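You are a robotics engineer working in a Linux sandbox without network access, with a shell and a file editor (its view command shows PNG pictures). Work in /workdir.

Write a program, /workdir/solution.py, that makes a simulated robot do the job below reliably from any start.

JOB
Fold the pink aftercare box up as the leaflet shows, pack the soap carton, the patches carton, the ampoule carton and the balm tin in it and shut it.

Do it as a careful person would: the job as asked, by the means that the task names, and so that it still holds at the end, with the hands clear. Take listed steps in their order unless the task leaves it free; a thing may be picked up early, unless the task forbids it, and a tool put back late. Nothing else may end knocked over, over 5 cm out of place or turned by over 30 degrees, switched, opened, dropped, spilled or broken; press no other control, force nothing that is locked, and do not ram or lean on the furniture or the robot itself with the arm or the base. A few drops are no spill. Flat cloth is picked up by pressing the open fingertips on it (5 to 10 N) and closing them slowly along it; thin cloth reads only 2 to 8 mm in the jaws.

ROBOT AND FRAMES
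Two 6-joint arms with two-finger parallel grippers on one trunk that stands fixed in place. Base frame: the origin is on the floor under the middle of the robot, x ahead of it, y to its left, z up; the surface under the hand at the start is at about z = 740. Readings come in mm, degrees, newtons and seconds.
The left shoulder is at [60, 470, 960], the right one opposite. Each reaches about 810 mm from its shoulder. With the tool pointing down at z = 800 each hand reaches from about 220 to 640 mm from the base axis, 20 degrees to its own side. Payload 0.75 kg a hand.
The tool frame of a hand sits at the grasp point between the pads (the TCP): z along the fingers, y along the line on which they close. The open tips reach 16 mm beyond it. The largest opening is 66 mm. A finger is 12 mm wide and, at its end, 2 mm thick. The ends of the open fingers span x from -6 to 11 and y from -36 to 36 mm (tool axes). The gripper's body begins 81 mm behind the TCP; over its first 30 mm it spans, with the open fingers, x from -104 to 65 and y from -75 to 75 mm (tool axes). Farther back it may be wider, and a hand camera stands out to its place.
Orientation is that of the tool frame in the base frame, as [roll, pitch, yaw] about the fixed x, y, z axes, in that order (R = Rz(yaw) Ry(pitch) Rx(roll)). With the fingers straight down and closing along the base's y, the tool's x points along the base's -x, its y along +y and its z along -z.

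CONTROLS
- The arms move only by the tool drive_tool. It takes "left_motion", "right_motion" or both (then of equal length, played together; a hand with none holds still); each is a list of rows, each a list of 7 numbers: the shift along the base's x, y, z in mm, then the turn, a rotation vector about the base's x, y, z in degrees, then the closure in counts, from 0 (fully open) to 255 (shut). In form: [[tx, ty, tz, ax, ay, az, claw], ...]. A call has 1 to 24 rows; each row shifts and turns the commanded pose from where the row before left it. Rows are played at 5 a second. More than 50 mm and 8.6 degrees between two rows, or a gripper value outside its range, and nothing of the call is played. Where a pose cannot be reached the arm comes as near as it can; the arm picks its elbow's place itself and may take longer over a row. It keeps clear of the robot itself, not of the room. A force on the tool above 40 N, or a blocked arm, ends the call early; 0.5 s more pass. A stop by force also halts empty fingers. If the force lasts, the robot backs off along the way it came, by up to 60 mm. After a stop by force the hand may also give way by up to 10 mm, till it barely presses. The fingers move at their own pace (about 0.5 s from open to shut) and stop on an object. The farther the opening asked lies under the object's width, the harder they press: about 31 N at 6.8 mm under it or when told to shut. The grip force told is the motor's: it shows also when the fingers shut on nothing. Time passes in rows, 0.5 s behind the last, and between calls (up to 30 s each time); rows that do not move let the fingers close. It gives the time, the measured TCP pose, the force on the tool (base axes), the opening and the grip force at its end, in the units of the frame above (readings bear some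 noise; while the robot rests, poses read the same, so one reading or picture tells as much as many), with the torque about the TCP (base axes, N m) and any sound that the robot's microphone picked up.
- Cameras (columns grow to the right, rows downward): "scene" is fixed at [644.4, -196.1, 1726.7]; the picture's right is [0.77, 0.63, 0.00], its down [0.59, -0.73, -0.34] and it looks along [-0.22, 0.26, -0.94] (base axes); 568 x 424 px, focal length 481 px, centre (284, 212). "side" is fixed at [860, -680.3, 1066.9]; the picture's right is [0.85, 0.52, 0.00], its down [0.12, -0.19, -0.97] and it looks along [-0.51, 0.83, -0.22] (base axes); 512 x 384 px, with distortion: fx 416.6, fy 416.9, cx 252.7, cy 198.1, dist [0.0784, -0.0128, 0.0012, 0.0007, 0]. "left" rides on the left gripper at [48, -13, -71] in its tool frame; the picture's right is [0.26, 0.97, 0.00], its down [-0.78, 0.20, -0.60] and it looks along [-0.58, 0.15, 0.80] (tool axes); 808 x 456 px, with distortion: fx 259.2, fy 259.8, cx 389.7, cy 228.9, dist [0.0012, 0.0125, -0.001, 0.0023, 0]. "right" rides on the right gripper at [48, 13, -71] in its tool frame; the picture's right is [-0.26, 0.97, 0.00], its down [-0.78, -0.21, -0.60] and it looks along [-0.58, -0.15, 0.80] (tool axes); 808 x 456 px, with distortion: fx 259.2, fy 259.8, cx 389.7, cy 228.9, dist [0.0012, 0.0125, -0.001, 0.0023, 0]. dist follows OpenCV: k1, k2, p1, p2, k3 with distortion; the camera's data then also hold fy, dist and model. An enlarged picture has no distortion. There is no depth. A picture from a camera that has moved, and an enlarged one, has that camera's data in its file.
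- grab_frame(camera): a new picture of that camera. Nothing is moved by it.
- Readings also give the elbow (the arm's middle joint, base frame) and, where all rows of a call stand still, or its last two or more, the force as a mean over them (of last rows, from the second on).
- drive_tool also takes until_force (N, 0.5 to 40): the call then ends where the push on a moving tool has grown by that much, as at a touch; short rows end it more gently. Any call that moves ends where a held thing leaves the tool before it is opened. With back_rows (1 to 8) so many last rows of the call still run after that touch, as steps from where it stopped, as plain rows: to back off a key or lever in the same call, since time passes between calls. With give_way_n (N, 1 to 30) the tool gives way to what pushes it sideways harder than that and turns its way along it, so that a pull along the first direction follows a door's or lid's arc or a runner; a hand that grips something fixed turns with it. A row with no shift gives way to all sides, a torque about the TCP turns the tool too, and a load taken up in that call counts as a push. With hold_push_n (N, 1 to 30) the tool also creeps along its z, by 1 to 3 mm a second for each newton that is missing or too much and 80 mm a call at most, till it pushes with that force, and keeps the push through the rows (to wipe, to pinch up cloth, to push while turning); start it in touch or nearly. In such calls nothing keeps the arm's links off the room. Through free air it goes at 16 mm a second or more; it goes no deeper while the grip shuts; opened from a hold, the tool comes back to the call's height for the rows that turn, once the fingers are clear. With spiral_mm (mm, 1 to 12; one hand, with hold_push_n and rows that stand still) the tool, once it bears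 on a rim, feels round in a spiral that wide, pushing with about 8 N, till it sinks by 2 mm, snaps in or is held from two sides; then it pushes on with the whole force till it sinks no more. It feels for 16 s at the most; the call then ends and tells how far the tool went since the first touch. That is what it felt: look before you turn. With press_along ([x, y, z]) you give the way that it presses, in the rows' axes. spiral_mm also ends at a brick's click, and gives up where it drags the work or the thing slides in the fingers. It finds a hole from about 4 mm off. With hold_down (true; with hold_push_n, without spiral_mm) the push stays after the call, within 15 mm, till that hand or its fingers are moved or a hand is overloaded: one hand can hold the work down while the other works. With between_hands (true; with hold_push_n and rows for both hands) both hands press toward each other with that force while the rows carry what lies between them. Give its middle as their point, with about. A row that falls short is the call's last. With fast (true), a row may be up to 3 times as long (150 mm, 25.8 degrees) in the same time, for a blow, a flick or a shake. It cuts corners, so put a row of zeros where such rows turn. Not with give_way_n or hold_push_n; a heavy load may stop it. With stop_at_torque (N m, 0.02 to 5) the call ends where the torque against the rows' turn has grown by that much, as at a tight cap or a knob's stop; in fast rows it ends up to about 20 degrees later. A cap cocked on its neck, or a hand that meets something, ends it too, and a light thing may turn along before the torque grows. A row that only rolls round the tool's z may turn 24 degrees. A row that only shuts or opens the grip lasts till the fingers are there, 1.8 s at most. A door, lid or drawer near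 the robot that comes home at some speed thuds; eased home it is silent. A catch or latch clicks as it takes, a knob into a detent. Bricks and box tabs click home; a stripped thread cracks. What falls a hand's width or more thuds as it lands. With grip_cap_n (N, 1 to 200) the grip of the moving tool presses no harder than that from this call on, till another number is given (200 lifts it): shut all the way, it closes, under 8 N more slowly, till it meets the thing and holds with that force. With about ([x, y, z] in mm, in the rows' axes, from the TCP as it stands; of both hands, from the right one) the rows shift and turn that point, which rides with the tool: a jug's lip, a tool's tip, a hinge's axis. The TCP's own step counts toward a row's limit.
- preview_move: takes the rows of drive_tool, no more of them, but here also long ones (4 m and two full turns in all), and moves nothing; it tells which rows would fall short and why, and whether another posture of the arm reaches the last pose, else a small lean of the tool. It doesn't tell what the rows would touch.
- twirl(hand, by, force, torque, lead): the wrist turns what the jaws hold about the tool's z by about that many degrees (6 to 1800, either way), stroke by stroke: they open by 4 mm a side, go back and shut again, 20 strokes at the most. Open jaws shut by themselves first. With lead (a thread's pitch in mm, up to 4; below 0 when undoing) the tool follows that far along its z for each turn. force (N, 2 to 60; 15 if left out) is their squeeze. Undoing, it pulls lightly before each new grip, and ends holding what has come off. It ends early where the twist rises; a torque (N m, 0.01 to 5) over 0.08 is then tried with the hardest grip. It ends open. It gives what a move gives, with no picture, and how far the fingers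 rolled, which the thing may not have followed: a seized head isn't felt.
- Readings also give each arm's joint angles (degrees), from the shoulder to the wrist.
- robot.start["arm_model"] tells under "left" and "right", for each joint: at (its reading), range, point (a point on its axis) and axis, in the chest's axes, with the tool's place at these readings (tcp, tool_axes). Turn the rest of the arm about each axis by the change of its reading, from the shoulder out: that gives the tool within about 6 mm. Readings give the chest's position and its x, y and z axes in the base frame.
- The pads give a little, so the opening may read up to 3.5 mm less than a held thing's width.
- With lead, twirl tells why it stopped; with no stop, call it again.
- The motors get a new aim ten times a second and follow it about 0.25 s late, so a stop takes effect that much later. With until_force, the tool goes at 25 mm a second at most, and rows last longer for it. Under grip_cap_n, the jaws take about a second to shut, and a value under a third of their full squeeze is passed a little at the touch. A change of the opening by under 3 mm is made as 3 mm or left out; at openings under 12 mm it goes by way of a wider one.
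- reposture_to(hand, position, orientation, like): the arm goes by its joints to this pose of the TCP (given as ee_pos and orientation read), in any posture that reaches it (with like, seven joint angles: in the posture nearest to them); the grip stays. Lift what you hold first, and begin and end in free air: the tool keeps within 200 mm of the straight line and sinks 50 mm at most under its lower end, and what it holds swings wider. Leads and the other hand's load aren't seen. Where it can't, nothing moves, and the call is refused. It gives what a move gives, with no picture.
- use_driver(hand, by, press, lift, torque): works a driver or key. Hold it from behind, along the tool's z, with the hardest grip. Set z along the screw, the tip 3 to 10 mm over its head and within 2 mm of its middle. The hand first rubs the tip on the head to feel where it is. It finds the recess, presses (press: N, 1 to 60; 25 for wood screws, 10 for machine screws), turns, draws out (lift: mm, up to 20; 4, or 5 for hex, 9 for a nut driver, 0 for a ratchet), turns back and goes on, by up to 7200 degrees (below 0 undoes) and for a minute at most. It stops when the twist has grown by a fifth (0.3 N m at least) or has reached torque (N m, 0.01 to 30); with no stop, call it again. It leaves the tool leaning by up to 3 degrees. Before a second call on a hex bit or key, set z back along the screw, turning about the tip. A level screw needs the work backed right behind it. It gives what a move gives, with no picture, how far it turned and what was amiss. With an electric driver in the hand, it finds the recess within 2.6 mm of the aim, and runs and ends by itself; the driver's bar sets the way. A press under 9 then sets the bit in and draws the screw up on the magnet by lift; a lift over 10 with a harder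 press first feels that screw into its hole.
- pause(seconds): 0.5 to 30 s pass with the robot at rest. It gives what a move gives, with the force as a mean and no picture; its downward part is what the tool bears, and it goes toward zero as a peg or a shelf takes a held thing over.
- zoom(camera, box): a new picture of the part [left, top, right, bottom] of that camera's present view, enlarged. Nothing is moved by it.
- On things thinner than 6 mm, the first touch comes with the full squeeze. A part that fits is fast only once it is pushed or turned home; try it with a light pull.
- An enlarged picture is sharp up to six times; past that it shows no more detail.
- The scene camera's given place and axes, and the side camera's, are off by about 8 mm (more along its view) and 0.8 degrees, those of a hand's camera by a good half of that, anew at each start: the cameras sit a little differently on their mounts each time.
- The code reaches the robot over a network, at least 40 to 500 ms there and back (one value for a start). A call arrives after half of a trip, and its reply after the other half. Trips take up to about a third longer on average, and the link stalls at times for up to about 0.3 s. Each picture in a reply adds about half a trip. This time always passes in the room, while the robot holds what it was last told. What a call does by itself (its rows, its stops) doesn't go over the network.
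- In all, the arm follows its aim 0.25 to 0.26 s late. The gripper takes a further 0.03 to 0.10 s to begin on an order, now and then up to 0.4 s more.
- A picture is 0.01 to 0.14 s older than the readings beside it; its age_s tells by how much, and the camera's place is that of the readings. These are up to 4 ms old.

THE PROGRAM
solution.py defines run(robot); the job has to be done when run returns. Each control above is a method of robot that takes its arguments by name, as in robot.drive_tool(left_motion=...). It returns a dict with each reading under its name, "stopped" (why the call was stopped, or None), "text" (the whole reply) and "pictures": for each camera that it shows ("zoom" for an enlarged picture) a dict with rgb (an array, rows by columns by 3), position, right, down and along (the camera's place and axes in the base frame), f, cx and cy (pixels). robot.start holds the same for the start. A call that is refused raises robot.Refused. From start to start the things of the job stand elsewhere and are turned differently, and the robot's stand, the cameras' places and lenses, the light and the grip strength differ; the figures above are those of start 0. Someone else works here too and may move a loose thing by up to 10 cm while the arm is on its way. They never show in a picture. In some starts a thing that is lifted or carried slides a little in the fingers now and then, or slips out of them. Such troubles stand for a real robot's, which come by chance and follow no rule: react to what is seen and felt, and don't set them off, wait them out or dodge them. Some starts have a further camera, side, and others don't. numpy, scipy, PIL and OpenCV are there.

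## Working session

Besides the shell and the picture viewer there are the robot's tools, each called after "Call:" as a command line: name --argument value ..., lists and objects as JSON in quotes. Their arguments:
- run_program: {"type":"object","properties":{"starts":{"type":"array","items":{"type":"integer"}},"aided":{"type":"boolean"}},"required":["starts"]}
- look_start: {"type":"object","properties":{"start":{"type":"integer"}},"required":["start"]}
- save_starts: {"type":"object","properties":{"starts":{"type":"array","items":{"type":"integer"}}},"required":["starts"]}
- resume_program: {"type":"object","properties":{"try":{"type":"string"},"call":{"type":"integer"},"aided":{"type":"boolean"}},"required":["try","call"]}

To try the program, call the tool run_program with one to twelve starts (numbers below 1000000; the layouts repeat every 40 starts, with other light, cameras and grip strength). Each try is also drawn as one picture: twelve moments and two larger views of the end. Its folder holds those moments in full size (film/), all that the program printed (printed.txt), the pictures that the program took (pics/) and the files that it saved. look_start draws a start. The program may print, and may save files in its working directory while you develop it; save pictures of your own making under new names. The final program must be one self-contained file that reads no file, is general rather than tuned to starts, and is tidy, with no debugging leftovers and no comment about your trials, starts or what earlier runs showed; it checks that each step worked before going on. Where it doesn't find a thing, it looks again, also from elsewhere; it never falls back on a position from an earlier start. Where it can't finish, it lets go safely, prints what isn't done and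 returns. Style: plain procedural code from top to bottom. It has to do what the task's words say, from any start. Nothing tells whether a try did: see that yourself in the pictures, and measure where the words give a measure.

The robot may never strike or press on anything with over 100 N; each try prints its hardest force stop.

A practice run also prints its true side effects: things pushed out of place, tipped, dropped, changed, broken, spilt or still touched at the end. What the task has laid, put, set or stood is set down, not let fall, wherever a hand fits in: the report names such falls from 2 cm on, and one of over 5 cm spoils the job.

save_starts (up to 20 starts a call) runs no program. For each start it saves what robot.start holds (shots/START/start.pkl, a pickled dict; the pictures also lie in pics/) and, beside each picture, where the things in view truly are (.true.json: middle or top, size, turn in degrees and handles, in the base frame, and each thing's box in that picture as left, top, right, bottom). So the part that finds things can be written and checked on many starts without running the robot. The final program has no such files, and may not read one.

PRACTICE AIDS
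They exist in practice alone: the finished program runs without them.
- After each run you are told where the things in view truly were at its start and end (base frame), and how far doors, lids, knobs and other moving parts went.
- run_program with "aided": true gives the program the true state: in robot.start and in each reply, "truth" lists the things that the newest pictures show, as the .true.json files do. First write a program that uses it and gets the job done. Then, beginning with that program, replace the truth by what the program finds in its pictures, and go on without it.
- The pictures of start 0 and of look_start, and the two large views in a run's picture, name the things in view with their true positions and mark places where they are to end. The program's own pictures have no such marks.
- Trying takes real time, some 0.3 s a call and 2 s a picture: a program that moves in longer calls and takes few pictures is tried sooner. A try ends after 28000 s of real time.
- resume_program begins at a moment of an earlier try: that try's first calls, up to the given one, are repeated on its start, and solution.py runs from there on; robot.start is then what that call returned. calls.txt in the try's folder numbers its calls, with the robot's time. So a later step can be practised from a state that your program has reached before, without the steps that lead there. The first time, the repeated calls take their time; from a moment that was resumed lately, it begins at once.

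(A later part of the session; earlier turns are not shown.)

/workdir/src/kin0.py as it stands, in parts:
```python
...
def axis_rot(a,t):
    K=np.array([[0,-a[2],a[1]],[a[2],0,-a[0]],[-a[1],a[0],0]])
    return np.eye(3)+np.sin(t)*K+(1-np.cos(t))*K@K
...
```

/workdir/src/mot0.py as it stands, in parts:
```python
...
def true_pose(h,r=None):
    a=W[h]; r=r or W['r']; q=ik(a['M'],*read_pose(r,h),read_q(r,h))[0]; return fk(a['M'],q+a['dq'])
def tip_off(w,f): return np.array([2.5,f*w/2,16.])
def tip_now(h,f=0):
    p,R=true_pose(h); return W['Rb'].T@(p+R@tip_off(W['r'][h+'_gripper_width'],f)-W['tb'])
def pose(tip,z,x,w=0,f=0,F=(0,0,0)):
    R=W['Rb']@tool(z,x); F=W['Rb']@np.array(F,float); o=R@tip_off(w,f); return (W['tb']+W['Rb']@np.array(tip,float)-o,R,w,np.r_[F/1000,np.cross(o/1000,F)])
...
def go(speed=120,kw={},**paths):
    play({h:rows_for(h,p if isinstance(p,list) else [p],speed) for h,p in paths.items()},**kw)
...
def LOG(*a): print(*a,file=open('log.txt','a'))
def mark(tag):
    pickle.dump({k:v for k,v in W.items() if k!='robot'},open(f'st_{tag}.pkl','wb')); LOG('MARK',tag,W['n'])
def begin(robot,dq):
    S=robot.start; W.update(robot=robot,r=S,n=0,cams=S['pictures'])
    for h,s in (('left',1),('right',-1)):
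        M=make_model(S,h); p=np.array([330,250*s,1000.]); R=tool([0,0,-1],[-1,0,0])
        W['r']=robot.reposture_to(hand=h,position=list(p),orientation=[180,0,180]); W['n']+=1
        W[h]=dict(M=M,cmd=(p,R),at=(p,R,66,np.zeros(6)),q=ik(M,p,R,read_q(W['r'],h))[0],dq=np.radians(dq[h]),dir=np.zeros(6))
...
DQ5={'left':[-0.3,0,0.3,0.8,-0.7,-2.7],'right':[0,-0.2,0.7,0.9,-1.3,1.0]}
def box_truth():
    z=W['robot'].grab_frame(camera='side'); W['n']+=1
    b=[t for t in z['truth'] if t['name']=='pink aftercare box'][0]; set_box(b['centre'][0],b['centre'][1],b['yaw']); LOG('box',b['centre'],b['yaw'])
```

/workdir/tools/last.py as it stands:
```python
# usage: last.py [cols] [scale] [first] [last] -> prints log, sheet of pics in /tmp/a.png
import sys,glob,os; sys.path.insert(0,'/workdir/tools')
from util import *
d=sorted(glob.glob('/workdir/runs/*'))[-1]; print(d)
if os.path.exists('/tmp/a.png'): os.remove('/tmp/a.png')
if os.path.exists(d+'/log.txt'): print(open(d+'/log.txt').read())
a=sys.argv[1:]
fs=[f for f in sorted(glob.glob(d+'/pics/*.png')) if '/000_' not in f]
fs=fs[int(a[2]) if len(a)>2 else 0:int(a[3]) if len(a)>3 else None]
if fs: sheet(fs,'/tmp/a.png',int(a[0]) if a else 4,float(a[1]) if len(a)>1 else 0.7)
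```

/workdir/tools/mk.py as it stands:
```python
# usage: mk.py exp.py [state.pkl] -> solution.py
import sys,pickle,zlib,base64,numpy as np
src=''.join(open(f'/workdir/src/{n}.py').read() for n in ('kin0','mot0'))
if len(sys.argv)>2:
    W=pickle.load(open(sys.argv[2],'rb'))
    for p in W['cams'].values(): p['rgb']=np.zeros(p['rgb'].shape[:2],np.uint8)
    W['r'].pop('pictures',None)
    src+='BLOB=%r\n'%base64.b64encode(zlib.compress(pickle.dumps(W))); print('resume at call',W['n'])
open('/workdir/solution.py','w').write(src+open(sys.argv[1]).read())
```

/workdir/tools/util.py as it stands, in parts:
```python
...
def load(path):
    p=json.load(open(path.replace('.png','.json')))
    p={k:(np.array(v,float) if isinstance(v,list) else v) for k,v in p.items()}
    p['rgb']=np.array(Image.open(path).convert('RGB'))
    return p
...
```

View /tmp/a.png

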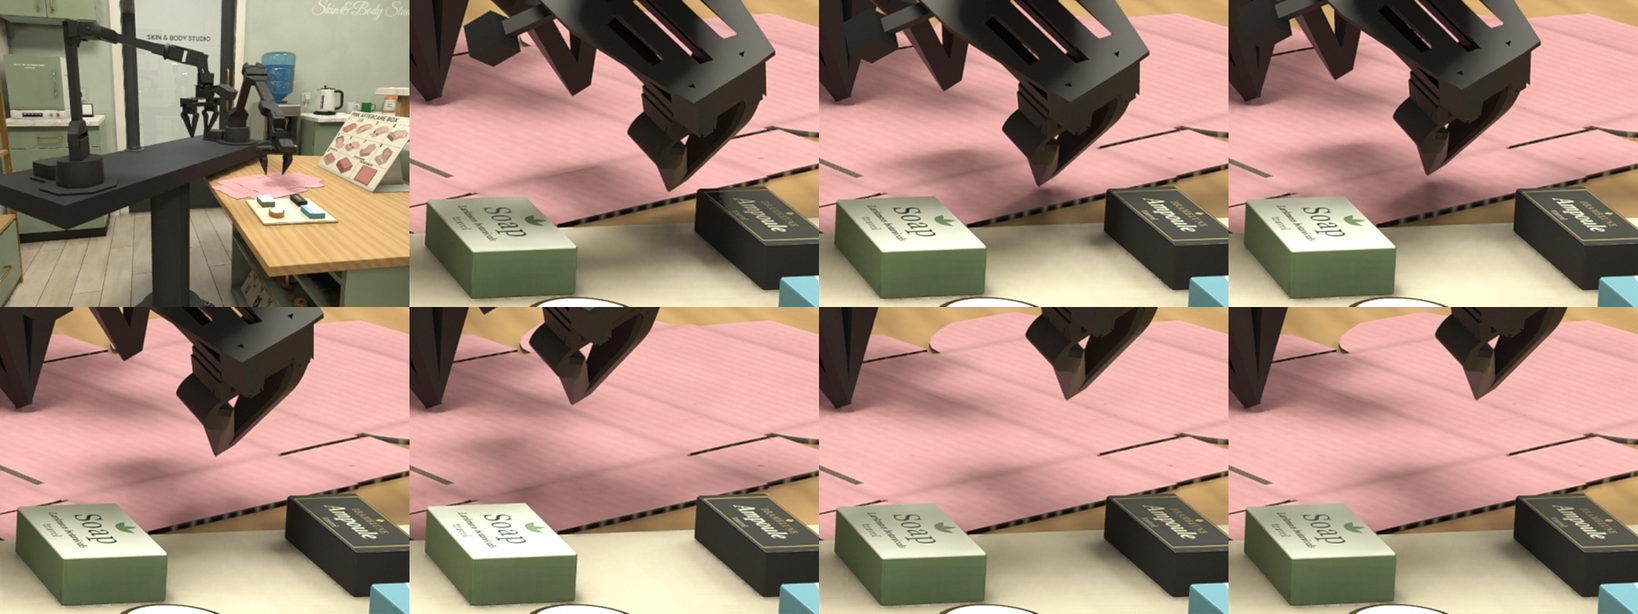

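```bash
cd /workdir; cat > /tmp/e1.py <<'E'
def run(robot):
    begin(robot,DQ5); box_truth()
    D=[0,0,-1]; X=[-1,0,0]
    for z,w,F,d,a in ((D,0,5,(-20,20),0),(D,0,15,(0,25),0),([0.5,0,-1],0,8,(20,0),0),([0,-0.5,-1],0,8,(0,-25),0),(D,66,16,(0,0),-20),(D,66,16,(10,-20),0)):
        h=3+5*abs(z[0])*.9
        go(left=[pose([0,30,40],z,X,w),pose([0,30,15],z,X,w)])
        go(30,left=[pose([0,30,h],z,X,w),pose([0,30,h],z,X,w,F=(0,0,-F))]); t0=tip_now('left'); F0=W['r']['left_wrist_force']; Rb,tb=W['Rb'],W['tb']
        W['Rb']=axis_rot([0,0,1],np.radians(a))@Rb; W['tb']=tb+Rb@[d[0],d[1]+30,0]-W['Rb']@[0,30,0]
        u=np.array(d)/(np.linalg.norm(d)+1e-6)*F*0.4
        go(25,left=[pose([0,30,h],z,X,w,F=(u[0],u[1],-F))]); p,R=true_pose('left'); t1=Rb.T@(p+R@tip_off(0,0)-tb); F1=W['r']['left_wrist_force']
        go(left=[pose([0,30,h],z,X,w),pose([0,30,40],z,X,w)]); box_truth()
        LOG(z,w,F,'finger',(t1-t0).round(1),'blank',(Rb.T@(W['tb']+W['Rb']@[0,30,0]-tb)-[0,30,0]).round(1),F0,F1)
    mark('a')
E
python3 tools/mk.py /tmp/e1.py
```

```text
(no output)
```

Call:
run_program --starts '[5]' --aided true

```text
start 5: the program ran to its end; ended at 52 s after 33 calls; force stops 0; side effects: none; picture: runs/013_start5/film.png
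truly, at the start (base frame, mm): pink aftercare box middle [338.0, 89.0, 741.0], turned -21.0 degrees; soap carton middle [477.0, -87.0, 758.0], turned -48.0 degrees; pink aftercare box inside top [339.0, 91.0, 743.0], turned -21.0 degrees; patches carton middle [626.0, -88.0, 757.0], turned -48.0 degrees; ampoule carton middle [559.0, -13.0, 757.0], turned -48.0 degrees; balm tin middle [544.0, -161.0, 757.0], turned -48.0 degrees; pink aftercare box back wall middle [371.0, 176.0, 741.0], turned to -0.0 degrees (shut 90.0, open 0.0); pink aftercare box front wall middle [306.0, 3.0, 741.0], turned to -0.0 degrees (shut 90.0, open 0.0); pink aftercare box left side middle [233.0, 129.0, 741.0], turned to -0.0 degrees (shut 90.0, open 0.0); pink aftercare box right side middle [443.0, 50.0, 741.0], turned to -0.0 degrees (shut 90.0, open 0.0); pink aftercare box left back ear middle [266.0, 215.0, 741.0], turned to 0.0 degrees (shut 90.0, open 0.0); pink aftercare box wall top middle [295.0, -24.0, 741.0], turned to -0.0 degrees (shut 90.0, open 0.0); pink aftercare box right back ear middle [475.0, 136.0, 741.0], turned to 0.0 degrees (shut 90.0, open 0.0); pink aftercare box left front ear middle [201.0, 42.0, 741.0], turned to -0.0 degrees (shut 90.0, open 0.0); pink aftercare box right front ear middle [410.0, -37.0, 741.0], turned to -0.0 degrees (shut 90.0, open 0.0); pink aftercare box inner wall middle [285.0, -51.0, 741.0], turned to -0.0 degrees (shut 90.0, open 0.0)
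truly, at the end (base frame, mm): pink aftercare box middle [356.0, 87.0, 742.0], turned -21.0 degrees; soap carton middle [480.0, -94.0, 758.0], turned -46.0 degrees; pink aftercare box inside top [356.0, 88.0, 743.0], turned -21.0 degrees; patches carton middle [628.0, -90.0, 757.0], turned -46.0 degrees; ampoule carton middle [559.0, -18.0, 757.0], turned -46.0 degrees; balm tin middle [549.0, -166.0, 757.0], turned -46.0 degrees; pink aftercare box back wall middle [388.0, 173.0, 742.0], turned to 0.0 degrees (shut 90.0, open 0.0); pink aftercare box right side middle [461.0, 47.0, 742.0], turned to 0.1 degrees (shut 90.0, open 0.0); pink aftercare box front wall middle [323.0, 0.0, 742.0], turned to 0.0 degrees (shut 90.0, open 0.0); pink aftercare box left side middle [251.0, 126.0, 742.0], turned to 0.0 degrees (shut 90.0, open 0.0); pink aftercare box right back ear middle [493.0, 133.0, 742.0], turned to 0.0 degrees (shut 90.0, open 0.0); pink aftercare box left back ear middle [283.0, 212.0, 742.0], turned to 0.0 degrees (shut 90.0, open 0.0); pink aftercare box wall top middle [313.0, -27.0, 742.0], turned to 0.0 degrees (shut 90.0, open 0.0); pink aftercare box right front ear middle [428.0, -39.0, 742.0], turned to -0.0 degrees (shut 90.0, open 0.0); pink aftercare box lid middle [419.0, 254.0, 742.0], turned to -0.0 degrees (shut 90.0, open 0.0); pink aftercare box left front ear middle [218.0, 40.0, 742.0], turned to 0.0 degrees (shut 90.0, open 0.0)
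truly, parts that move: pink aftercare box back wall turns from 90 (shut) to 0 (open) degrees: -0 at the start, -0 to -0 on the way, 0 at the end; pink aftercare box front wall turns from 90 (shut) to 0 (open) degrees: -0 at the start, -0 to -0 on the way, 0 at the end; pink aftercare box left side turns from 90 (shut) to 0 (open) degrees: -0 at the start, -0 to -0 on the way, 0 at the end; pink aftercare box right side turns from 90 (shut) to 0 (open) degrees: -0 at the start, -0 to 0.1 on the way, 0.1 at the end; pink aftercare box left back ear turns from 90 (shut) to 0 (open) degrees: 0 at the start, 0 to 0 on the way, 0 at the end; pink aftercare box wall top turns from 90 (shut) to 0 (open) degrees: -0 at the start, -0 to -0 on the way, 0 at the end; pink aftercare box right back ear turns from 90 (shut) to 0 (open) degrees: 0 at the start, 0 to 0 on the way, 0 at the end; pink aftercare box left front ear turns from 90 (shut) to 0 (open) degrees: -0 at the start, -0 to -0 on the way, 0 at the end
```

```bash
cd /workdir; python3 tools/last.py 4 0.8 2
```

```text
/workdir/runs/013_start5
box [338.0, 89.0, 741.0] -21.0
box [331.0, 106.0, 742.0] -21.0
[0, 0, -1] 0 5 finger [-20.8  22.2   0.2] blank [-12.6  13.4   0. ] [0.2, -0.9, 8.9] [3.6, -6.3, 0.0]
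box [342.0, 134.0, 742.0] -21.0
[0, 0, -1] 0 15 finger [-0.7 30.5 -0.2] blank [ 0.2 30.1  0. ] [-0.6, 0.8, 18.7] [1.0, -7.6, 7.0]
box [361.0, 125.0, 742.0] -21.0
[0.5, 0, -1] 0 8 finger [20.6 -1.9  0. ] blank [21.  -1.6  0. ] [2.5, -1.6, 9.0] [-7.7, 5.1, 10.0]
box [353.0, 101.0, 742.0] -21.0
[0, -0.5, -1] 0 8 finger [  1.  -25.   -0.2] blank [  1.1 -25.3   0. ] [0.5, -1.5, 10.5] [-2.1, 5.5, 8.4]
box [353.0, 101.0, 742.0] -21.0
[0, 0, -1] 66 16 finger [0.2 0.9 0. ] blank [-0.  0.  0.] [0.3, 1.0, 18.9] [-1.6, 2.6, 19.3]
box [356.0, 87.0, 742.0] -21.0
[0, 0, -1] 66 16 finger [ 10.2 -17.8  -0.2] blank [  7.8 -12.    0. ] [1.6, -1.3, 18.6] [-5.9, 13.0, 18.1]
MARK a 33
```

```bash
cd /workdir && ls -la . src tools && ls runs
```

```text
.:
total 44
drwxr-xr-x  8 agent agent 4096 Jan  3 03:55 .
drwxr-xr-x 22 root  root  4096 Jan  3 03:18 ..
drwxr-xr-x  2 agent agent 4096 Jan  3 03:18 pics
drwxr-xr-x 17 agent agent 4096 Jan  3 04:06 runs
drwxr-xr-x 42 agent agent 4096 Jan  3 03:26 shots
-rw-r--r--  1 agent agent 7167 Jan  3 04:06 solution.py
drwxr-xr-x  2 agent agent 4096 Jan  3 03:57 src
drwxr-xr-x  3 agent agent 4096 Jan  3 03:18 start0
drwxr-xr-x  2 agent agent 4096 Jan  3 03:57 tools

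src:
total 24
drwxr-xr-x 2 agent agent 4096 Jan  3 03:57 .
drwxr-xr-x 8 agent agent 4096 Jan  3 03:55 ..
-rw-r--r-- 1 agent agent 1762 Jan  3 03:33 kin0.py
-rw-r--r-- 1 agent agent 4432 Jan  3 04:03 mot0.py
-rw-r--r-- 1 agent agent 3477 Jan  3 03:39 vis0.py

tools:
total 20
drwxr-xr-x 2 agent agent 4096 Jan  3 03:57 .
drwxr-xr-x 8 agent agent 4096 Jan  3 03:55 ..
-rw-r--r-- 1 agent agent  580 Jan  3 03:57 last.py
-rw-r--r-- 1 agent agent  510 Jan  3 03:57 mk.py
-rw-r--r-- 1 agent agent 1470 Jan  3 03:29 util.py
003_start4
004_start5
005_start5
006_start0
006_start4
006_start5
007_start0
007_start4
007_start5
008_start0
009_start0
010_start5
011_start5
012_start5
013_start5
```

```bash
cd /workdir && cat src/kin0.py src/mot0.py tools/mk.py tools/last.py tools/util.py
```

```text
import numpy as np, time, pickle
from scipy.spatial.transform import Rotation as Rot
JOINTS=[0,1,3,4,5,6]
def rotv(v): return Rot.from_rotvec(v).as_matrix()
def logr(R): return Rot.from_matrix(R).as_rotvec()
def unit(v): v=np.asarray(v,float); return v/np.linalg.norm(v)
def axis_rot(a,t):
    K=np.array([[0,-a[2],a[1]],[a[2],0,-a[0]],[-a[1],a[0],0]])
    return np.eye(3)+np.sin(t)*K+(1-np.cos(t))*K@K
def make_model(start,hand):
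    m=start['arm_model'][hand]; c=np.array([0,0,960.])
    U,_,Vt=np.linalg.svd(np.array(m['tool_axes']).T)
    return dict(at=np.radians(m['at'])[JOINTS],point=np.array(m['point'])[JOINTS]+c,axis=np.array([unit(m['axis'][j]) for j in JOINTS]),tcp=np.array(m['tcp'])+c,R=U@Vt,range=np.radians(m['range'])[JOINTS])
def fk(m,q,jac=False):
    R=np.eye(3);t=np.zeros(3);A=[];P=[]
    for a,p,d in zip(m['axis'],m['point'],q-m['at']):
        A.append(R@a);P.append(R@p+t)
        r=axis_rot(a,d); t=t+R@(p-r@p); R=R@r
    p=R@m['tcp']+t
    if not jac: return p,R@m['R']
    A=np.array(A);P=np.array(P)
    return p,R@m['R'],np.vstack([np.cross(A,p-P).T,A.T]),P
def ik(m,p,R,q):
    q=np.array(q,float);w=np.array([1,1,1,200,200,200.])
    for i in range(60):
        p1,R1,J,_=fk(m,q,True); e=np.r_[p-p1,logr(R@R1.T)]*w
        if np.abs(e).max()<0.01: break
        J=J*w[:,None]; d=np.linalg.solve(J.T@J+4*np.eye(6),J.T@e)
        q=np.clip(q+d*min(1,0.4/np.abs(d).max()),m['range'][:,0],m['range'][:,1])
    return q,np.linalg.norm(e)
def read_pose(r,h): return np.array(r[h+'_ee_pos']),Rot.from_euler('xyz',r[h+'_orientation'],degrees=True).as_matrix()
def read_q(r,h): return np.radians(r[h+'_joint angles'])[JOINTS]
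def tool(z,x):
    z=unit(z);x=unit(np.asarray(x,float)-z*np.dot(x,z));return np.array([x,np.cross(z,x),z]).T
SAG=np.radians([0,0.15,0.1,0.6,0.55,0]); FRIC=np.radians([0.24,0.8,0.6,0.2,0.2,0.42])
COMP=np.radians([.72,.22,.27,1.5,.62,5]); W={'log':[]}
def grav(M,q):
    p,R,J,P=fk(M,q,True); A=J[3:].T; tau=np.zeros(6)
    for m,c,l in [(0.8,(P[1]+P[2])/2,2),(0.45,(P[2]+P[3])/2,3),(0.45,P[4]*.7+P[3]*.3,4),(0.15,P[5],5),(0.75,p-R[:,2]*115-R[:,0]*10,6)]:
        tau[:l]+=(A[:l]*np.cross((c-P[:l])/1000,[0,0,-9.81*m])).sum(1)
    return tau
def set_box(x,y,yaw): W['Rb']=axis_rot([0,0,1],np.radians(yaw)); W['tb']=np.array([x,y,740.])
def true_pose(h,r=None):
    a=W[h]; r=r or W['r']; q=ik(a['M'],*read_pose(r,h),read_q(r,h))[0]; return fk(a['M'],q+a['dq'])
def tip_off(w,f): return np.array([2.5,f*w/2,16.])
def tip_now(h,f=0):
    p,R=true_pose(h); return W['Rb'].T@(p+R@tip_off(W['r'][h+'_gripper_width'],f)-W['tb'])
def pose(tip,z,x,w=0,f=0,F=(0,0,0)):
    R=W['Rb']@tool(z,x); F=W['Rb']@np.array(F,float); o=R@tip_off(w,f); return (W['tb']+W['Rb']@np.array(tip,float)-o,R,w,np.r_[F/1000,np.cross(o/1000,F)])
def play(rows,**kw):
    n=max(len(v) for v in rows.values())
    for v in rows.values():
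        while len(v)<n: v.append([0]*6+[v[-1][6]])
    for i in range(0,n,24):
        r=W['r']=W['robot'].drive_tool(**{h+'_motion':v[i:i+24] for h,v in rows.items()},**kw); W['n']+=1
        if r['stopped']: print('STOP',W['n'],r['stopped'][:90])
def rows_for(h,path,speed,turn=35):
    a=W[h]; M=a['M']; rows=[]
    for p,R,w,F in path:
        p0,R0,w0,F0=a['at']; dr=logr(R@R0.T); n=int(max(np.linalg.norm(p-p0)/speed,np.degrees(np.linalg.norm(dr))/turn,abs(w-w0)/120,np.linalg.norm(F[:3]-F0[:3])*100)*5+0.999) or 1
        for k in range(1,n+1):
            q,e=ik(M,p0+(p-p0)*k/n,rotv(dr*k/n)@R0,a['q'])
            if e>1: print('unreachable',h,round(e),p.round())
            qf=q+COMP*(fk(M,q,True)[2].T@(F0+(F-F0)*k/n))
            a['dir']=np.clip(a['dir']+np.degrees(qf-a.get('qf',a['q']))/0.15,-1,1); a['q']=q; a['qf']=qf
            pc,Rc=fk(M,qf-a['dq']-SAG*grav(M,q)+FRIC*a['dir'])
            d=np.r_[pc-a['cmd'][0],np.degrees(logr(Rc@a['cmd'][1].T))]; m=int(max(np.linalg.norm(d[:3])/49,np.linalg.norm(d[3:])/8.5))+1
            rows+=[list(d/m)+[int(round(255*(1-(w0+(w-w0)*k/n)/66)))]]*m; a['cmd']=(pc,Rc)
        a['at']=(p,R,w,F)
    return rows
def go(speed=120,kw={},**paths):
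    play({h:rows_for(h,p if isinstance(p,list) else [p],speed) for h,p in paths.items()},**kw)
def snap(tag,cams=('side',),c=(0,0,25),size=170):
    out={}
    for cam in cams:
        sd=W['cams'][cam]
        if cam in('left','right'): z=W['robot'].grab_frame(camera=cam); pic=z['pictures'][cam]
        else:
            d=W['tb']+W['Rb']@np.array(c,float)-sd['position']; D=d@sd['along']; u=sd['f']*(d@sd['right'])/D+sd['cx']; v=sd['f']*(d@sd['down'])/D+sd['cy']; w=size*sd['f']/D
            H,Wd=sd['rgb'].shape[:2]
            z=W['robot'].zoom(camera=cam,box=[max(0,int(u-w)),max(0,int(v-w*.75)),min(Wd,int(u+w)),min(H,int(v+w*.75))])
        W['n']+=1
        for t in z.get('truth',[]):
            if 'now' in t: out[''.join(w[0] for w in t['name'].split()[3:]) if t['name'][-3:]!='lid' else 'lid']=round(t['now'])
            elif t['name']=='pink aftercare box': out['box']=t['centre']+[t['yaw'],t['tilt']]
    r=W['r']; LOG(tag,W['n'],{k:v for k,v in out.items() if v},*[(h[0],tip_now(h,W[h].get('f',0)).round(1).tolist(),r[h+'_wrist_force']) for h in('left','right')])
    return out
def LOG(*a): print(*a,file=open('log.txt','a'))
def mark(tag):
    pickle.dump({k:v for k,v in W.items() if k!='robot'},open(f'st_{tag}.pkl','wb')); LOG('MARK',tag,W['n'])
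def begin(robot,dq):
    S=robot.start; W.update(robot=robot,r=S,n=0,cams=S['pictures'])
    for h,s in (('left',1),('right',-1)):
        M=make_model(S,h); p=np.array([330,250*s,1000.]); R=tool([0,0,-1],[-1,0,0])
        W['r']=robot.reposture_to(hand=h,position=list(p),orientation=[180,0,180]); W['n']+=1
        W[h]=dict(M=M,cmd=(p,R),at=(p,R,66,np.zeros(6)),q=ik(M,p,R,read_q(W['r'],h))[0],dq=np.radians(dq[h]),dir=np.zeros(6))
def resume(robot,blob):
    import base64,zlib
    W.update(pickle.loads(zlib.decompress(base64.b64decode(blob)))); W['robot']=robot
DQ5={'left':[-0.3,0,0.3,0.8,-0.7,-2.7],'right':[0,-0.2,0.7,0.9,-1.3,1.0]}

def box_truth():
    z=W['robot'].grab_frame(camera='side'); W['n']+=1
    b=[t for t in z['truth'] if t['name']=='pink aftercare box'][0]; set_box(b['centre'][0],b['centre'][1],b['yaw']); LOG('box',b['centre'],b['yaw'])
# usage: mk.py exp.py [state.pkl] -> solution.py
import sys,pickle,zlib,base64,numpy as np
src=''.join(open(f'/workdir/src/{n}.py').read() for n in ('kin0','mot0'))
if len(sys.argv)>2:
    W=pickle.load(open(sys.argv[2],'rb'))
    for p in W['cams'].values(): p['rgb']=np.zeros(p['rgb'].shape[:2],np.uint8)
    W['r'].pop('pictures',None)
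    src+='BLOB=%r\n'%base64.b64encode(zlib.compress(pickle.dumps(W))); print('resume at call',W['n'])
open('/workdir/solution.py','w').write(src+open(sys.argv[1]).read())
# usage: last.py [cols] [scale] [first] [last] -> prints log, sheet of pics in /tmp/a.png
import sys,glob,os; sys.path.insert(0,'/workdir/tools')
from util import *
d=sorted(glob.glob('/workdir/runs/*'))[-1]; print(d)
if os.path.exists('/tmp/a.png'): os.remove('/tmp/a.png')
if os.path.exists(d+'/log.txt'): print(open(d+'/log.txt').read())
a=sys.argv[1:]
fs=[f for f in sorted(glob.glob(d+'/pics/*.png')) if '/000_' not in f]
fs=fs[int(a[2]) if len(a)>2 else 0:int(a[3]) if len(a)>3 else None]
if fs: sheet(fs,'/tmp/a.png',int(a[0]) if a else 4,float(a[1]) if len(a)>1 else 0.7)
import json, numpy as np, cv2
from PIL import Image
def load(path):
    p=json.load(open(path.replace('.png','.json')))
    p={k:(np.array(v,float) if isinstance(v,list) else v) for k,v in p.items()}
    p['rgb']=np.array(Image.open(path).convert('RGB'))
    return p
def project(p,P):
    P=np.asarray(P,float); d=P-p['position']
    z=d@p['along']; x=d@p['right']/z; y=d@p['down']/z
    if 'dist' in p:
        k1,k2,p1,p2,k3=p['dist']; r2=x*x+y*y; g=1+k1*r2+k2*r2*r2+k3*r2**3
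        x,y=x*g+2*p1*x*y+p2*(r2+2*x*x), y*g+p1*(r2+2*y*y)+2*p2*x*y
    return np.stack([p['f']*x+p['cx'],p.get('fy',p['f'])*y+p['cy']],-1)
def rectify(p,c,yaw,xr,yr,s,z=742):
    a=np.radians(yaw); X,Y=np.meshgrid(np.arange(xr[0],xr[1],1/s),np.arange(yr[1],yr[0],-1/s))
    P=np.stack([c[0]+np.cos(a)*X-np.sin(a)*Y,c[1]+np.sin(a)*X+np.cos(a)*Y,0*X+z],-1)
    uv=project(p,P).astype(np.float32)
    im=cv2.remap(p['rgb'],uv[...,0],uv[...,1],cv2.INTER_CUBIC)
    h,w=p['rgb'].shape[:2]
    return im,(uv[...,0]>2)&(uv[...,0]<w-3)&(uv[...,1]>2)&(uv[...,1]<h-3)
def sheet(files,out,cols=3,scale=1.0):
    ims=[Image.open(f).convert('RGB') if isinstance(f,str) else Image.fromarray(f) for f in files]
    w=max(i.width for i in ims);h=max(i.height for i in ims)
    im=Image.new('RGB',(w*cols,h*((len(ims)+cols-1)//cols)))
    for i,f in enumerate(ims): im.paste(f,((i%cols)*w,(i//cols)*h))
    if scale!=1: im=im.resize((int(im.width*scale),int(im.height*scale)),Image.LANCZOS)
    im.save(out)
```

View /workdir/start0/pics/000_scene.png

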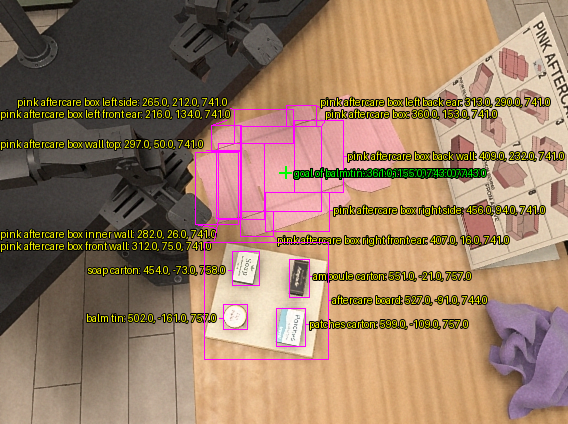

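View /workdir/start0/pics/000_side.png

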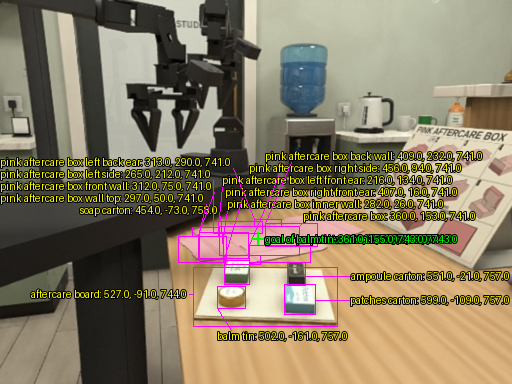

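```bash
cd /workdir && tail -30 solution.py; cat src/vis0.py; cat runs/013_start5/log.txt; cat runs/013_start5/calls.txt | head -20; python3 - <<'E'
import json
t=json.load(open('/workdir/shots/5/pics/000_scene.true.json'))
print(json.dumps(t)[:3500])
E
```

```text
def LOG(*a): print(*a,file=open('log.txt','a'))
def mark(tag):
    pickle.dump({k:v for k,v in W.items() if k!='robot'},open(f'st_{tag}.pkl','wb')); LOG('MARK',tag,W['n'])
def begin(robot,dq):
    S=robot.start; W.update(robot=robot,r=S,n=0,cams=S['pictures'])
    for h,s in (('left',1),('right',-1)):
        M=make_model(S,h); p=np.array([330,250*s,1000.]); R=tool([0,0,-1],[-1,0,0])
        W['r']=robot.reposture_to(hand=h,position=list(p),orientation=[180,0,180]); W['n']+=1
        W[h]=dict(M=M,cmd=(p,R),at=(p,R,66,np.zeros(6)),q=ik(M,p,R,read_q(W['r'],h))[0],dq=np.radians(dq[h]),dir=np.zeros(6))
def resume(robot,blob):
    import base64,zlib
    W.update(pickle.loads(zlib.decompress(base64.b64decode(blob)))); W['robot']=robot
DQ5={'left':[-0.3,0,0.3,0.8,-0.7,-2.7],'right':[0,-0.2,0.7,0.9,-1.3,1.0]}

def box_truth():
    z=W['robot'].grab_frame(camera='side'); W['n']+=1
    b=[t for t in z['truth'] if t['name']=='pink aftercare box'][0]; set_box(b['centre'][0],b['centre'][1],b['yaw']); LOG('box',b['centre'],b['yaw'])
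def run(robot):
    begin(robot,DQ5); box_truth()
    D=[0,0,-1]; X=[-1,0,0]
    for z,w,F,d,a in ((D,0,5,(-20,20),0),(D,0,15,(0,25),0),([0.5,0,-1],0,8,(20,0),0),([0,-0.5,-1],0,8,(0,-25),0),(D,66,16,(0,0),-20),(D,66,16,(10,-20),0)):
        h=3+5*abs(z[0])*.9
        go(left=[pose([0,30,40],z,X,w),pose([0,30,15],z,X,w)])
        go(30,left=[pose([0,30,h],z,X,w),pose([0,30,h],z,X,w,F=(0,0,-F))]); t0=tip_now('left'); F0=W['r']['left_wrist_force']; Rb,tb=W['Rb'],W['tb']
        W['Rb']=axis_rot([0,0,1],np.radians(a))@Rb; W['tb']=tb+Rb@[d[0],d[1]+30,0]-W['Rb']@[0,30,0]
        u=np.array(d)/(np.linalg.norm(d)+1e-6)*F*0.4
        go(25,left=[pose([0,30,h],z,X,w,F=(u[0],u[1],-F))]); p,R=true_pose('left'); t1=Rb.T@(p+R@tip_off(0,0)-tb); F1=W['r']['left_wrist_force']
        go(left=[pose([0,30,h],z,X,w),pose([0,30,40],z,X,w)]); box_truth()
        LOG(z,w,F,'finger',(t1-t0).round(1),'blank',(Rb.T@(W['tb']+W['Rb']@[0,30,0]-tb)-[0,30,0]).round(1),F0,F1)
    mark('a')
import cv2
from scipy.ndimage import map_coordinates
HALF=[(0,-173),(29.5,-173),(32.3,-176),(62.3,-176),(65,-173),(80.0,-173),(83,-124.5),(83,-118.6),(87.3,-118.6),(87.3,-72),(86,-67),(86.3,-64),(88.9,-64),(88.9,-122.7),(124.3,-122.7),(134.2,-103),(134.2,-64),(136.2,-64),(136.2,64),(134.2,64),(134.2,102),(124.3,121.6),(89,121.6),(89,64),(86.3,64),(85.8,67),(85.8,118.2),(82.2,118.2),(82.2,124.3),(90,126),(98.7,131.8),(107,141),(116.3,155.6),(123.8,171.1),(123.8,217.2),(82.3,234.2),(82.3,241.2),(76.3,241.2),(64.7,283.7),(0,283.7)]
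SLOT=[(29,-57.6),(65.3,-57.6),(65.3,-62.2),(29,-62.2),(29,-57.6)]
def flat_samples(step=4):
    P=[];N=[]
    for poly in (HALF,SLOT):
        for a,b in zip(poly[:-1],poly[1:]):
            a=np.array(a,float);b=np.array(b,float);L=np.linalg.norm(b-a)
            if L<8: continue
            t=(b-a)/L;n=np.array([t[1],-t[0]])
            for s in np.linspace(2,L-2,int(L/step)+1):
                for m in (1,-1): P.append((a+t*s)*[m,1]);N.append(n*[m,1])
    return np.c_[P,np.full(len(P),2.5)],np.c_[N,np.zeros(len(N))]
def pinkness(rgb):
    l=np.log(cv2.GaussianBlur(rgb.astype(np.float32),(0,0),0.7)+12)
    return l[...,0]+l[...,2]-2*l[...,1]
def proj_cam(p,C):
    x=C[...,0]/C[...,2];y=C[...,1]/C[...,2]
    if 'dist' in p:
        k1,k2,p1,p2,k3=p['dist']; r2=x*x+y*y; g=1+k1*r2+k2*r2*r2+k3*r2**3
        x,y=x*g+2*p1*x*y+p2*(r2+2*x*x), y*g+p1*(r2+2*y*y)+2*p2*x*y
    return np.stack([p['f']*x+p['cx'],p.get('fy',p['f'])*y+p['cy']],-1)
def cam_axes(p):
    U,_,Vt=np.linalg.svd(np.array([p['right'],p['down'],p['along']]).T); return U@Vt
def fit_flat(p,R,t,radii=(40,25,15,8,5,3,3),draw=None):
    # camera pose (R,t) in the box frame
    P,N=flat_samples(); K=pinkness(p['rgb']); V=cv2.GaussianBlur(p['rgb'].max(2).astype(np.float32),(0,0),0.7); H,W=K.shape
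    for rad in radii:
        C=(P-t)@R; ok=(C[:,2]>20)&(np.hypot(C[:,0],C[:,1])<2*C[:,2])
        uv=proj_cam(p,C); un=proj_cam(p,(P+N*0.5-t)@R)-uv; T=np.cross(N,[0,0,1]); ut=proj_cam(p,(P+T*0.5-t)@R)-uv
        n=np.c_[ut[:,1],-ut[:,0]]; n/=np.linalg.norm(n,axis=1)[:,None]; n*=np.sign((n*un).sum(1))[:,None]
        ok&=(uv[:,0]>4)&(uv[:,0]<W-5)&(uv[:,1]>4)&(uv[:,1]<H-5)
        idx=np.where(ok)[0]; s=np.arange(-rad-2,rad+2.1,0.5)
        X=uv[idx,None]+n[idx,None]*s[:,None]
        k=map_coordinates(K,[X[...,1],X[...,0]],order=1,mode='nearest'); v=map_coordinates(V,[X[...,1],X[...,0]],order=1,mode='nearest')
        g=(k[:,:-4]-k[:,4:])*(k[:,:-4]>0.12)*(v[:,:-4]>90)*(k[:,4:]<0.08)*(v[:,4:]>60)
        j=np.argmax(g*(1-0.3*(s[2:-2]/rad)**2),1); gm=g[np.arange(len(j)),j]; good=gm>0.15
        w=np.exp(-0.5*((np.arange(g.shape[1])-j[:,None])/2.5)**2)*np.maximum(g,0)
        off=(w*s[2:-2]).sum(1)/(w.sum(1)+1e-9)
        idx=idx[good]; target=uv[idx]+n[idx]*off[good,None]; nn=n[idx]
        for it in range(4):
            def res(d): return ((proj_cam(p,(P[idx]-t-d[:3])@(rotv(d[3:]/200)@R))-target)*nn).sum(1)
            r=res(np.zeros(6)); J=np.array([(res(e*0.01)-r)/0.01 for e in np.eye(6)]).T
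            wt=1/(1+(r/(rad/4))**2)
            A=J.T@(J*wt[:,None]); d=-np.linalg.solve(A+np.eye(6)*(rad/5)**2,J.T@(wt*r))
            t=t+d[:3];R=rotv(d[3:]/200)@R
    if draw:
        im=p['rgb'].copy()
        for u in uv[ok]: cv2.circle(im,(int(u[0]+.5),int(u[1]+.5)),1,(0,0,255),-1)
        for u in target: cv2.circle(im,(int(u[0]+.5),int(u[1]+.5)),0,(0,255,0),-1)
        cv2.imwrite(draw,im[...,::-1])
    return R,t,len(idx),np.median(np.abs(r)),A
box [338.0, 89.0, 741.0] -21.0
box [331.0, 106.0, 742.0] -21.0
[0, 0, -1] 0 5 finger [-20.8  22.2   0.2] blank [-12.6  13.4   0. ] [0.2, -0.9, 8.9] [3.6, -6.3, 0.0]
box [342.0, 134.0, 742.0] -21.0
[0, 0, -1] 0 15 finger [-0.7 30.5 -0.2] blank [ 0.2 30.1  0. ] [-0.6, 0.8, 18.7] [1.0, -7.6, 7.0]
box [361.0, 125.0, 742.0] -21.0
[0.5, 0, -1] 0 8 finger [20.6 -1.9  0. ] blank [21.  -1.6  0. ] [2.5, -1.6, 9.0] [-7.7, 5.1, 10.0]
box [353.0, 101.0, 742.0] -21.0
[0, -0.5, -1] 0 8 finger [  1.  -25.   -0.2] blank [  1.1 -25.3   0. ] [0.5, -1.5, 10.5] [-2.1, 5.5, 8.4]
box [353.0, 101.0, 742.0] -21.0
[0, 0, -1] 66 16 finger [0.2 0.9 0. ] blank [-0.  0.  0.] [0.3, 1.0, 18.9] [-1.6, 2.6, 19.3]
box [356.0, 87.0, 742.0] -21.0
[0, 0, -1] 66 16 finger [ 10.2 -17.8  -0.2] blank [  7.8 -12.    0. ] [1.6, -1.3, 18.6] [-5.9, 13.0, 18.1]
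MARK a 33
1 1.6 s reposture_to
2 4.0 s reposture_to
3 4.0 s grab_frame
4 7.2 s drive_tool
5 8.8 s drive_tool
6 10.6 s drive_tool
7 12.1 s drive_tool
8 12.2 s grab_frame
9 13.4 s drive_tool
10 16.0 s drive_tool
11 17.6 s drive_tool
12 20.3 s drive_tool
13 20.4 s grab_frame
14 22.2 s drive_tool
15 23.9 s drive_tool
16 25.3 s drive_tool
17 27.4 s drive_tool
18 27.5 s grab_frame
19 29.7 s drive_tool
20 31.4 s drive_tool
{"time_s": 0.0, "things": [{"name": "pink aftercare box", "centre": [338.0, 89.0, 741.0], "size": [173.0, 133.0, 3.0], "yaw": -21.0, "tilt": 0, "foot_top_z": [740.0, 743.0], "box": [222, 199, 311, 272]}, {"name": "soap carton", "centre": [477.0, -87.0, 758.0], "size": [62.0, 42.0, 20.0], "yaw": -48.0, "tilt": 0, "foot_top_z": [748.0, 768.0], "box": [298, 292, 329, 327]}, {"name": "pink aftercare box inside", "top": [339.0, 91.0, 743.0], "size": [146.0, 96.0], "yaw": -21.0}, {"name": "patches carton", "centre": [626.0, -88.0, 757.0], "size": [66.0, 46.0, 18.0], "yaw": -48.0, "tilt": 0, "foot_top_z": [748.0, 766.0], "box": [363, 301, 398, 338]}, {"name": "ampoule carton", "centre": [559.0, -13.0, 757.0], "size": [70.0, 30.0, 19.0], "yaw": -48.0, "tilt": 0, "foot_top_z": [748.0, 767.0], "box": [339, 268, 368, 301]}, {"name": "balm tin", "centre": [544.0, -161.0, 757.0], "size": [46.0, 46.0, 18.0], "yaw": -48.0, "tilt": 0, "foot_top_z": [748.0, 766.0], "box": [329, 335, 351, 358]}, {"name": "pink aftercare box back wall", "centre": [371.0, 176.0, 741.0], "moves": "turns", "axis": [0.94, -0.35, 0.0], "pivot": [362.0, 152.0, 741.0], "now": -0.0, "shut_open": [90.0, 0.0], "box": [251, 184, 321, 229]}, {"name": "pink aftercare box front wall", "centre": [306.0, 3.0, 741.0], "moves": "turns", "axis": [-0.94, 0.35, 0.0], "pivot": [315.0, 27.0, 741.0], "now": -0.0, "shut_open":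 [90.0, 0.0], "box": [209, 240, 284, 291]}, {"name": "pink aftercare box left side", "centre": [233.0, 129.0, 741.0], "moves": "turns", "axis": [0.35, 0.94, 0.0], "pivot": [257.0, 120.0, 741.0], "now": -0.0, "shut_open": [90.0, 0.0], "box": [205, 191, 250, 239]}, {"name": "pink aftercare box right side", "centre": [443.0, 50.0, 741.0], "moves": "turns", "axis": [-0.35, -0.94, 0.0], "pivot": [419.0, 59.0, 741.0], "now": -0.0, "shut_open": [90.0, 0.0], "box": [285, 230, 329, 282]}, {"name": "pink aftercare box left back ear", "centre": [266.0, 215.0, 741.0], "handles": [[283.0, 232.0, 741.0]], "moves": "turns", "axis": [0.94, -0.35, 0.0], "pivot": [255.0, 188.0, 741.0], "now": 0.0, "shut_open": [90.0, 0.0], "box": [234, 177, 262, 199]}, {"name": "pink aftercare box wall top", "centre": [295.0, -24.0, 741.0], "moves": "turns", "axis": [-0.94, 0.35, 0.0], "pivot": [297.0, -21.0, 741.0], "now": -0.0, "shut_open": [90.0, 0.0], "box": [210, 257, 271, 292]}, {"name": "pink aftercare box right back ear", "centre": [475.0, 136.0, 741.0], "handles": [[479.0, 158.0, 741.0]], "moves": "turns", "axis": [0.94, -0.35, 0.0], "pivot": [466.0, 109.0, 741.0], "now": 0.0, "shut_open": [90.0, 0.0], "box": [312, 212, 336, 239]}, {"name": "pink aftercare box left front ear", "centre": [201.0, 42.0, 741.0], "handles": [[202.0, 18.0, 741.0]], "moves": "turns", "axis": [-0.94, 0.35, 0.0], "pivot": [210.0, 70.0, 741.0], "now": -0.0, "shut_open": [90.0, 0.0], "box": [195, 230, 222, 258]}, {"name": "pink aftercare box right front ear", "centre": [410.0, -37.0, 741.0], "handles": [[398.0, -56.0, 741.0]], "moves": "turns", "axis": [-0.94, 0.35, 0.0], "pivot": [421.0, -10.0, 741.0], "now": -0.0, "shut_open": [90.0, 0.0], "box": [273, 272, 303, 300]}, {"name": "pink aftercare box inner wall", "centre": [285.0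, -51.0, 741.0], "handles": [[279.0, -67.0, 741.0]], "moves": "turns", "axis": [-0.94, 0.35, 0.0], "pivot": [294.0, -27.0, 741.0], "now": -0.0, "shut_open": [90.0, 0.0], "box": [199, 259, 270, 309]}]}
```

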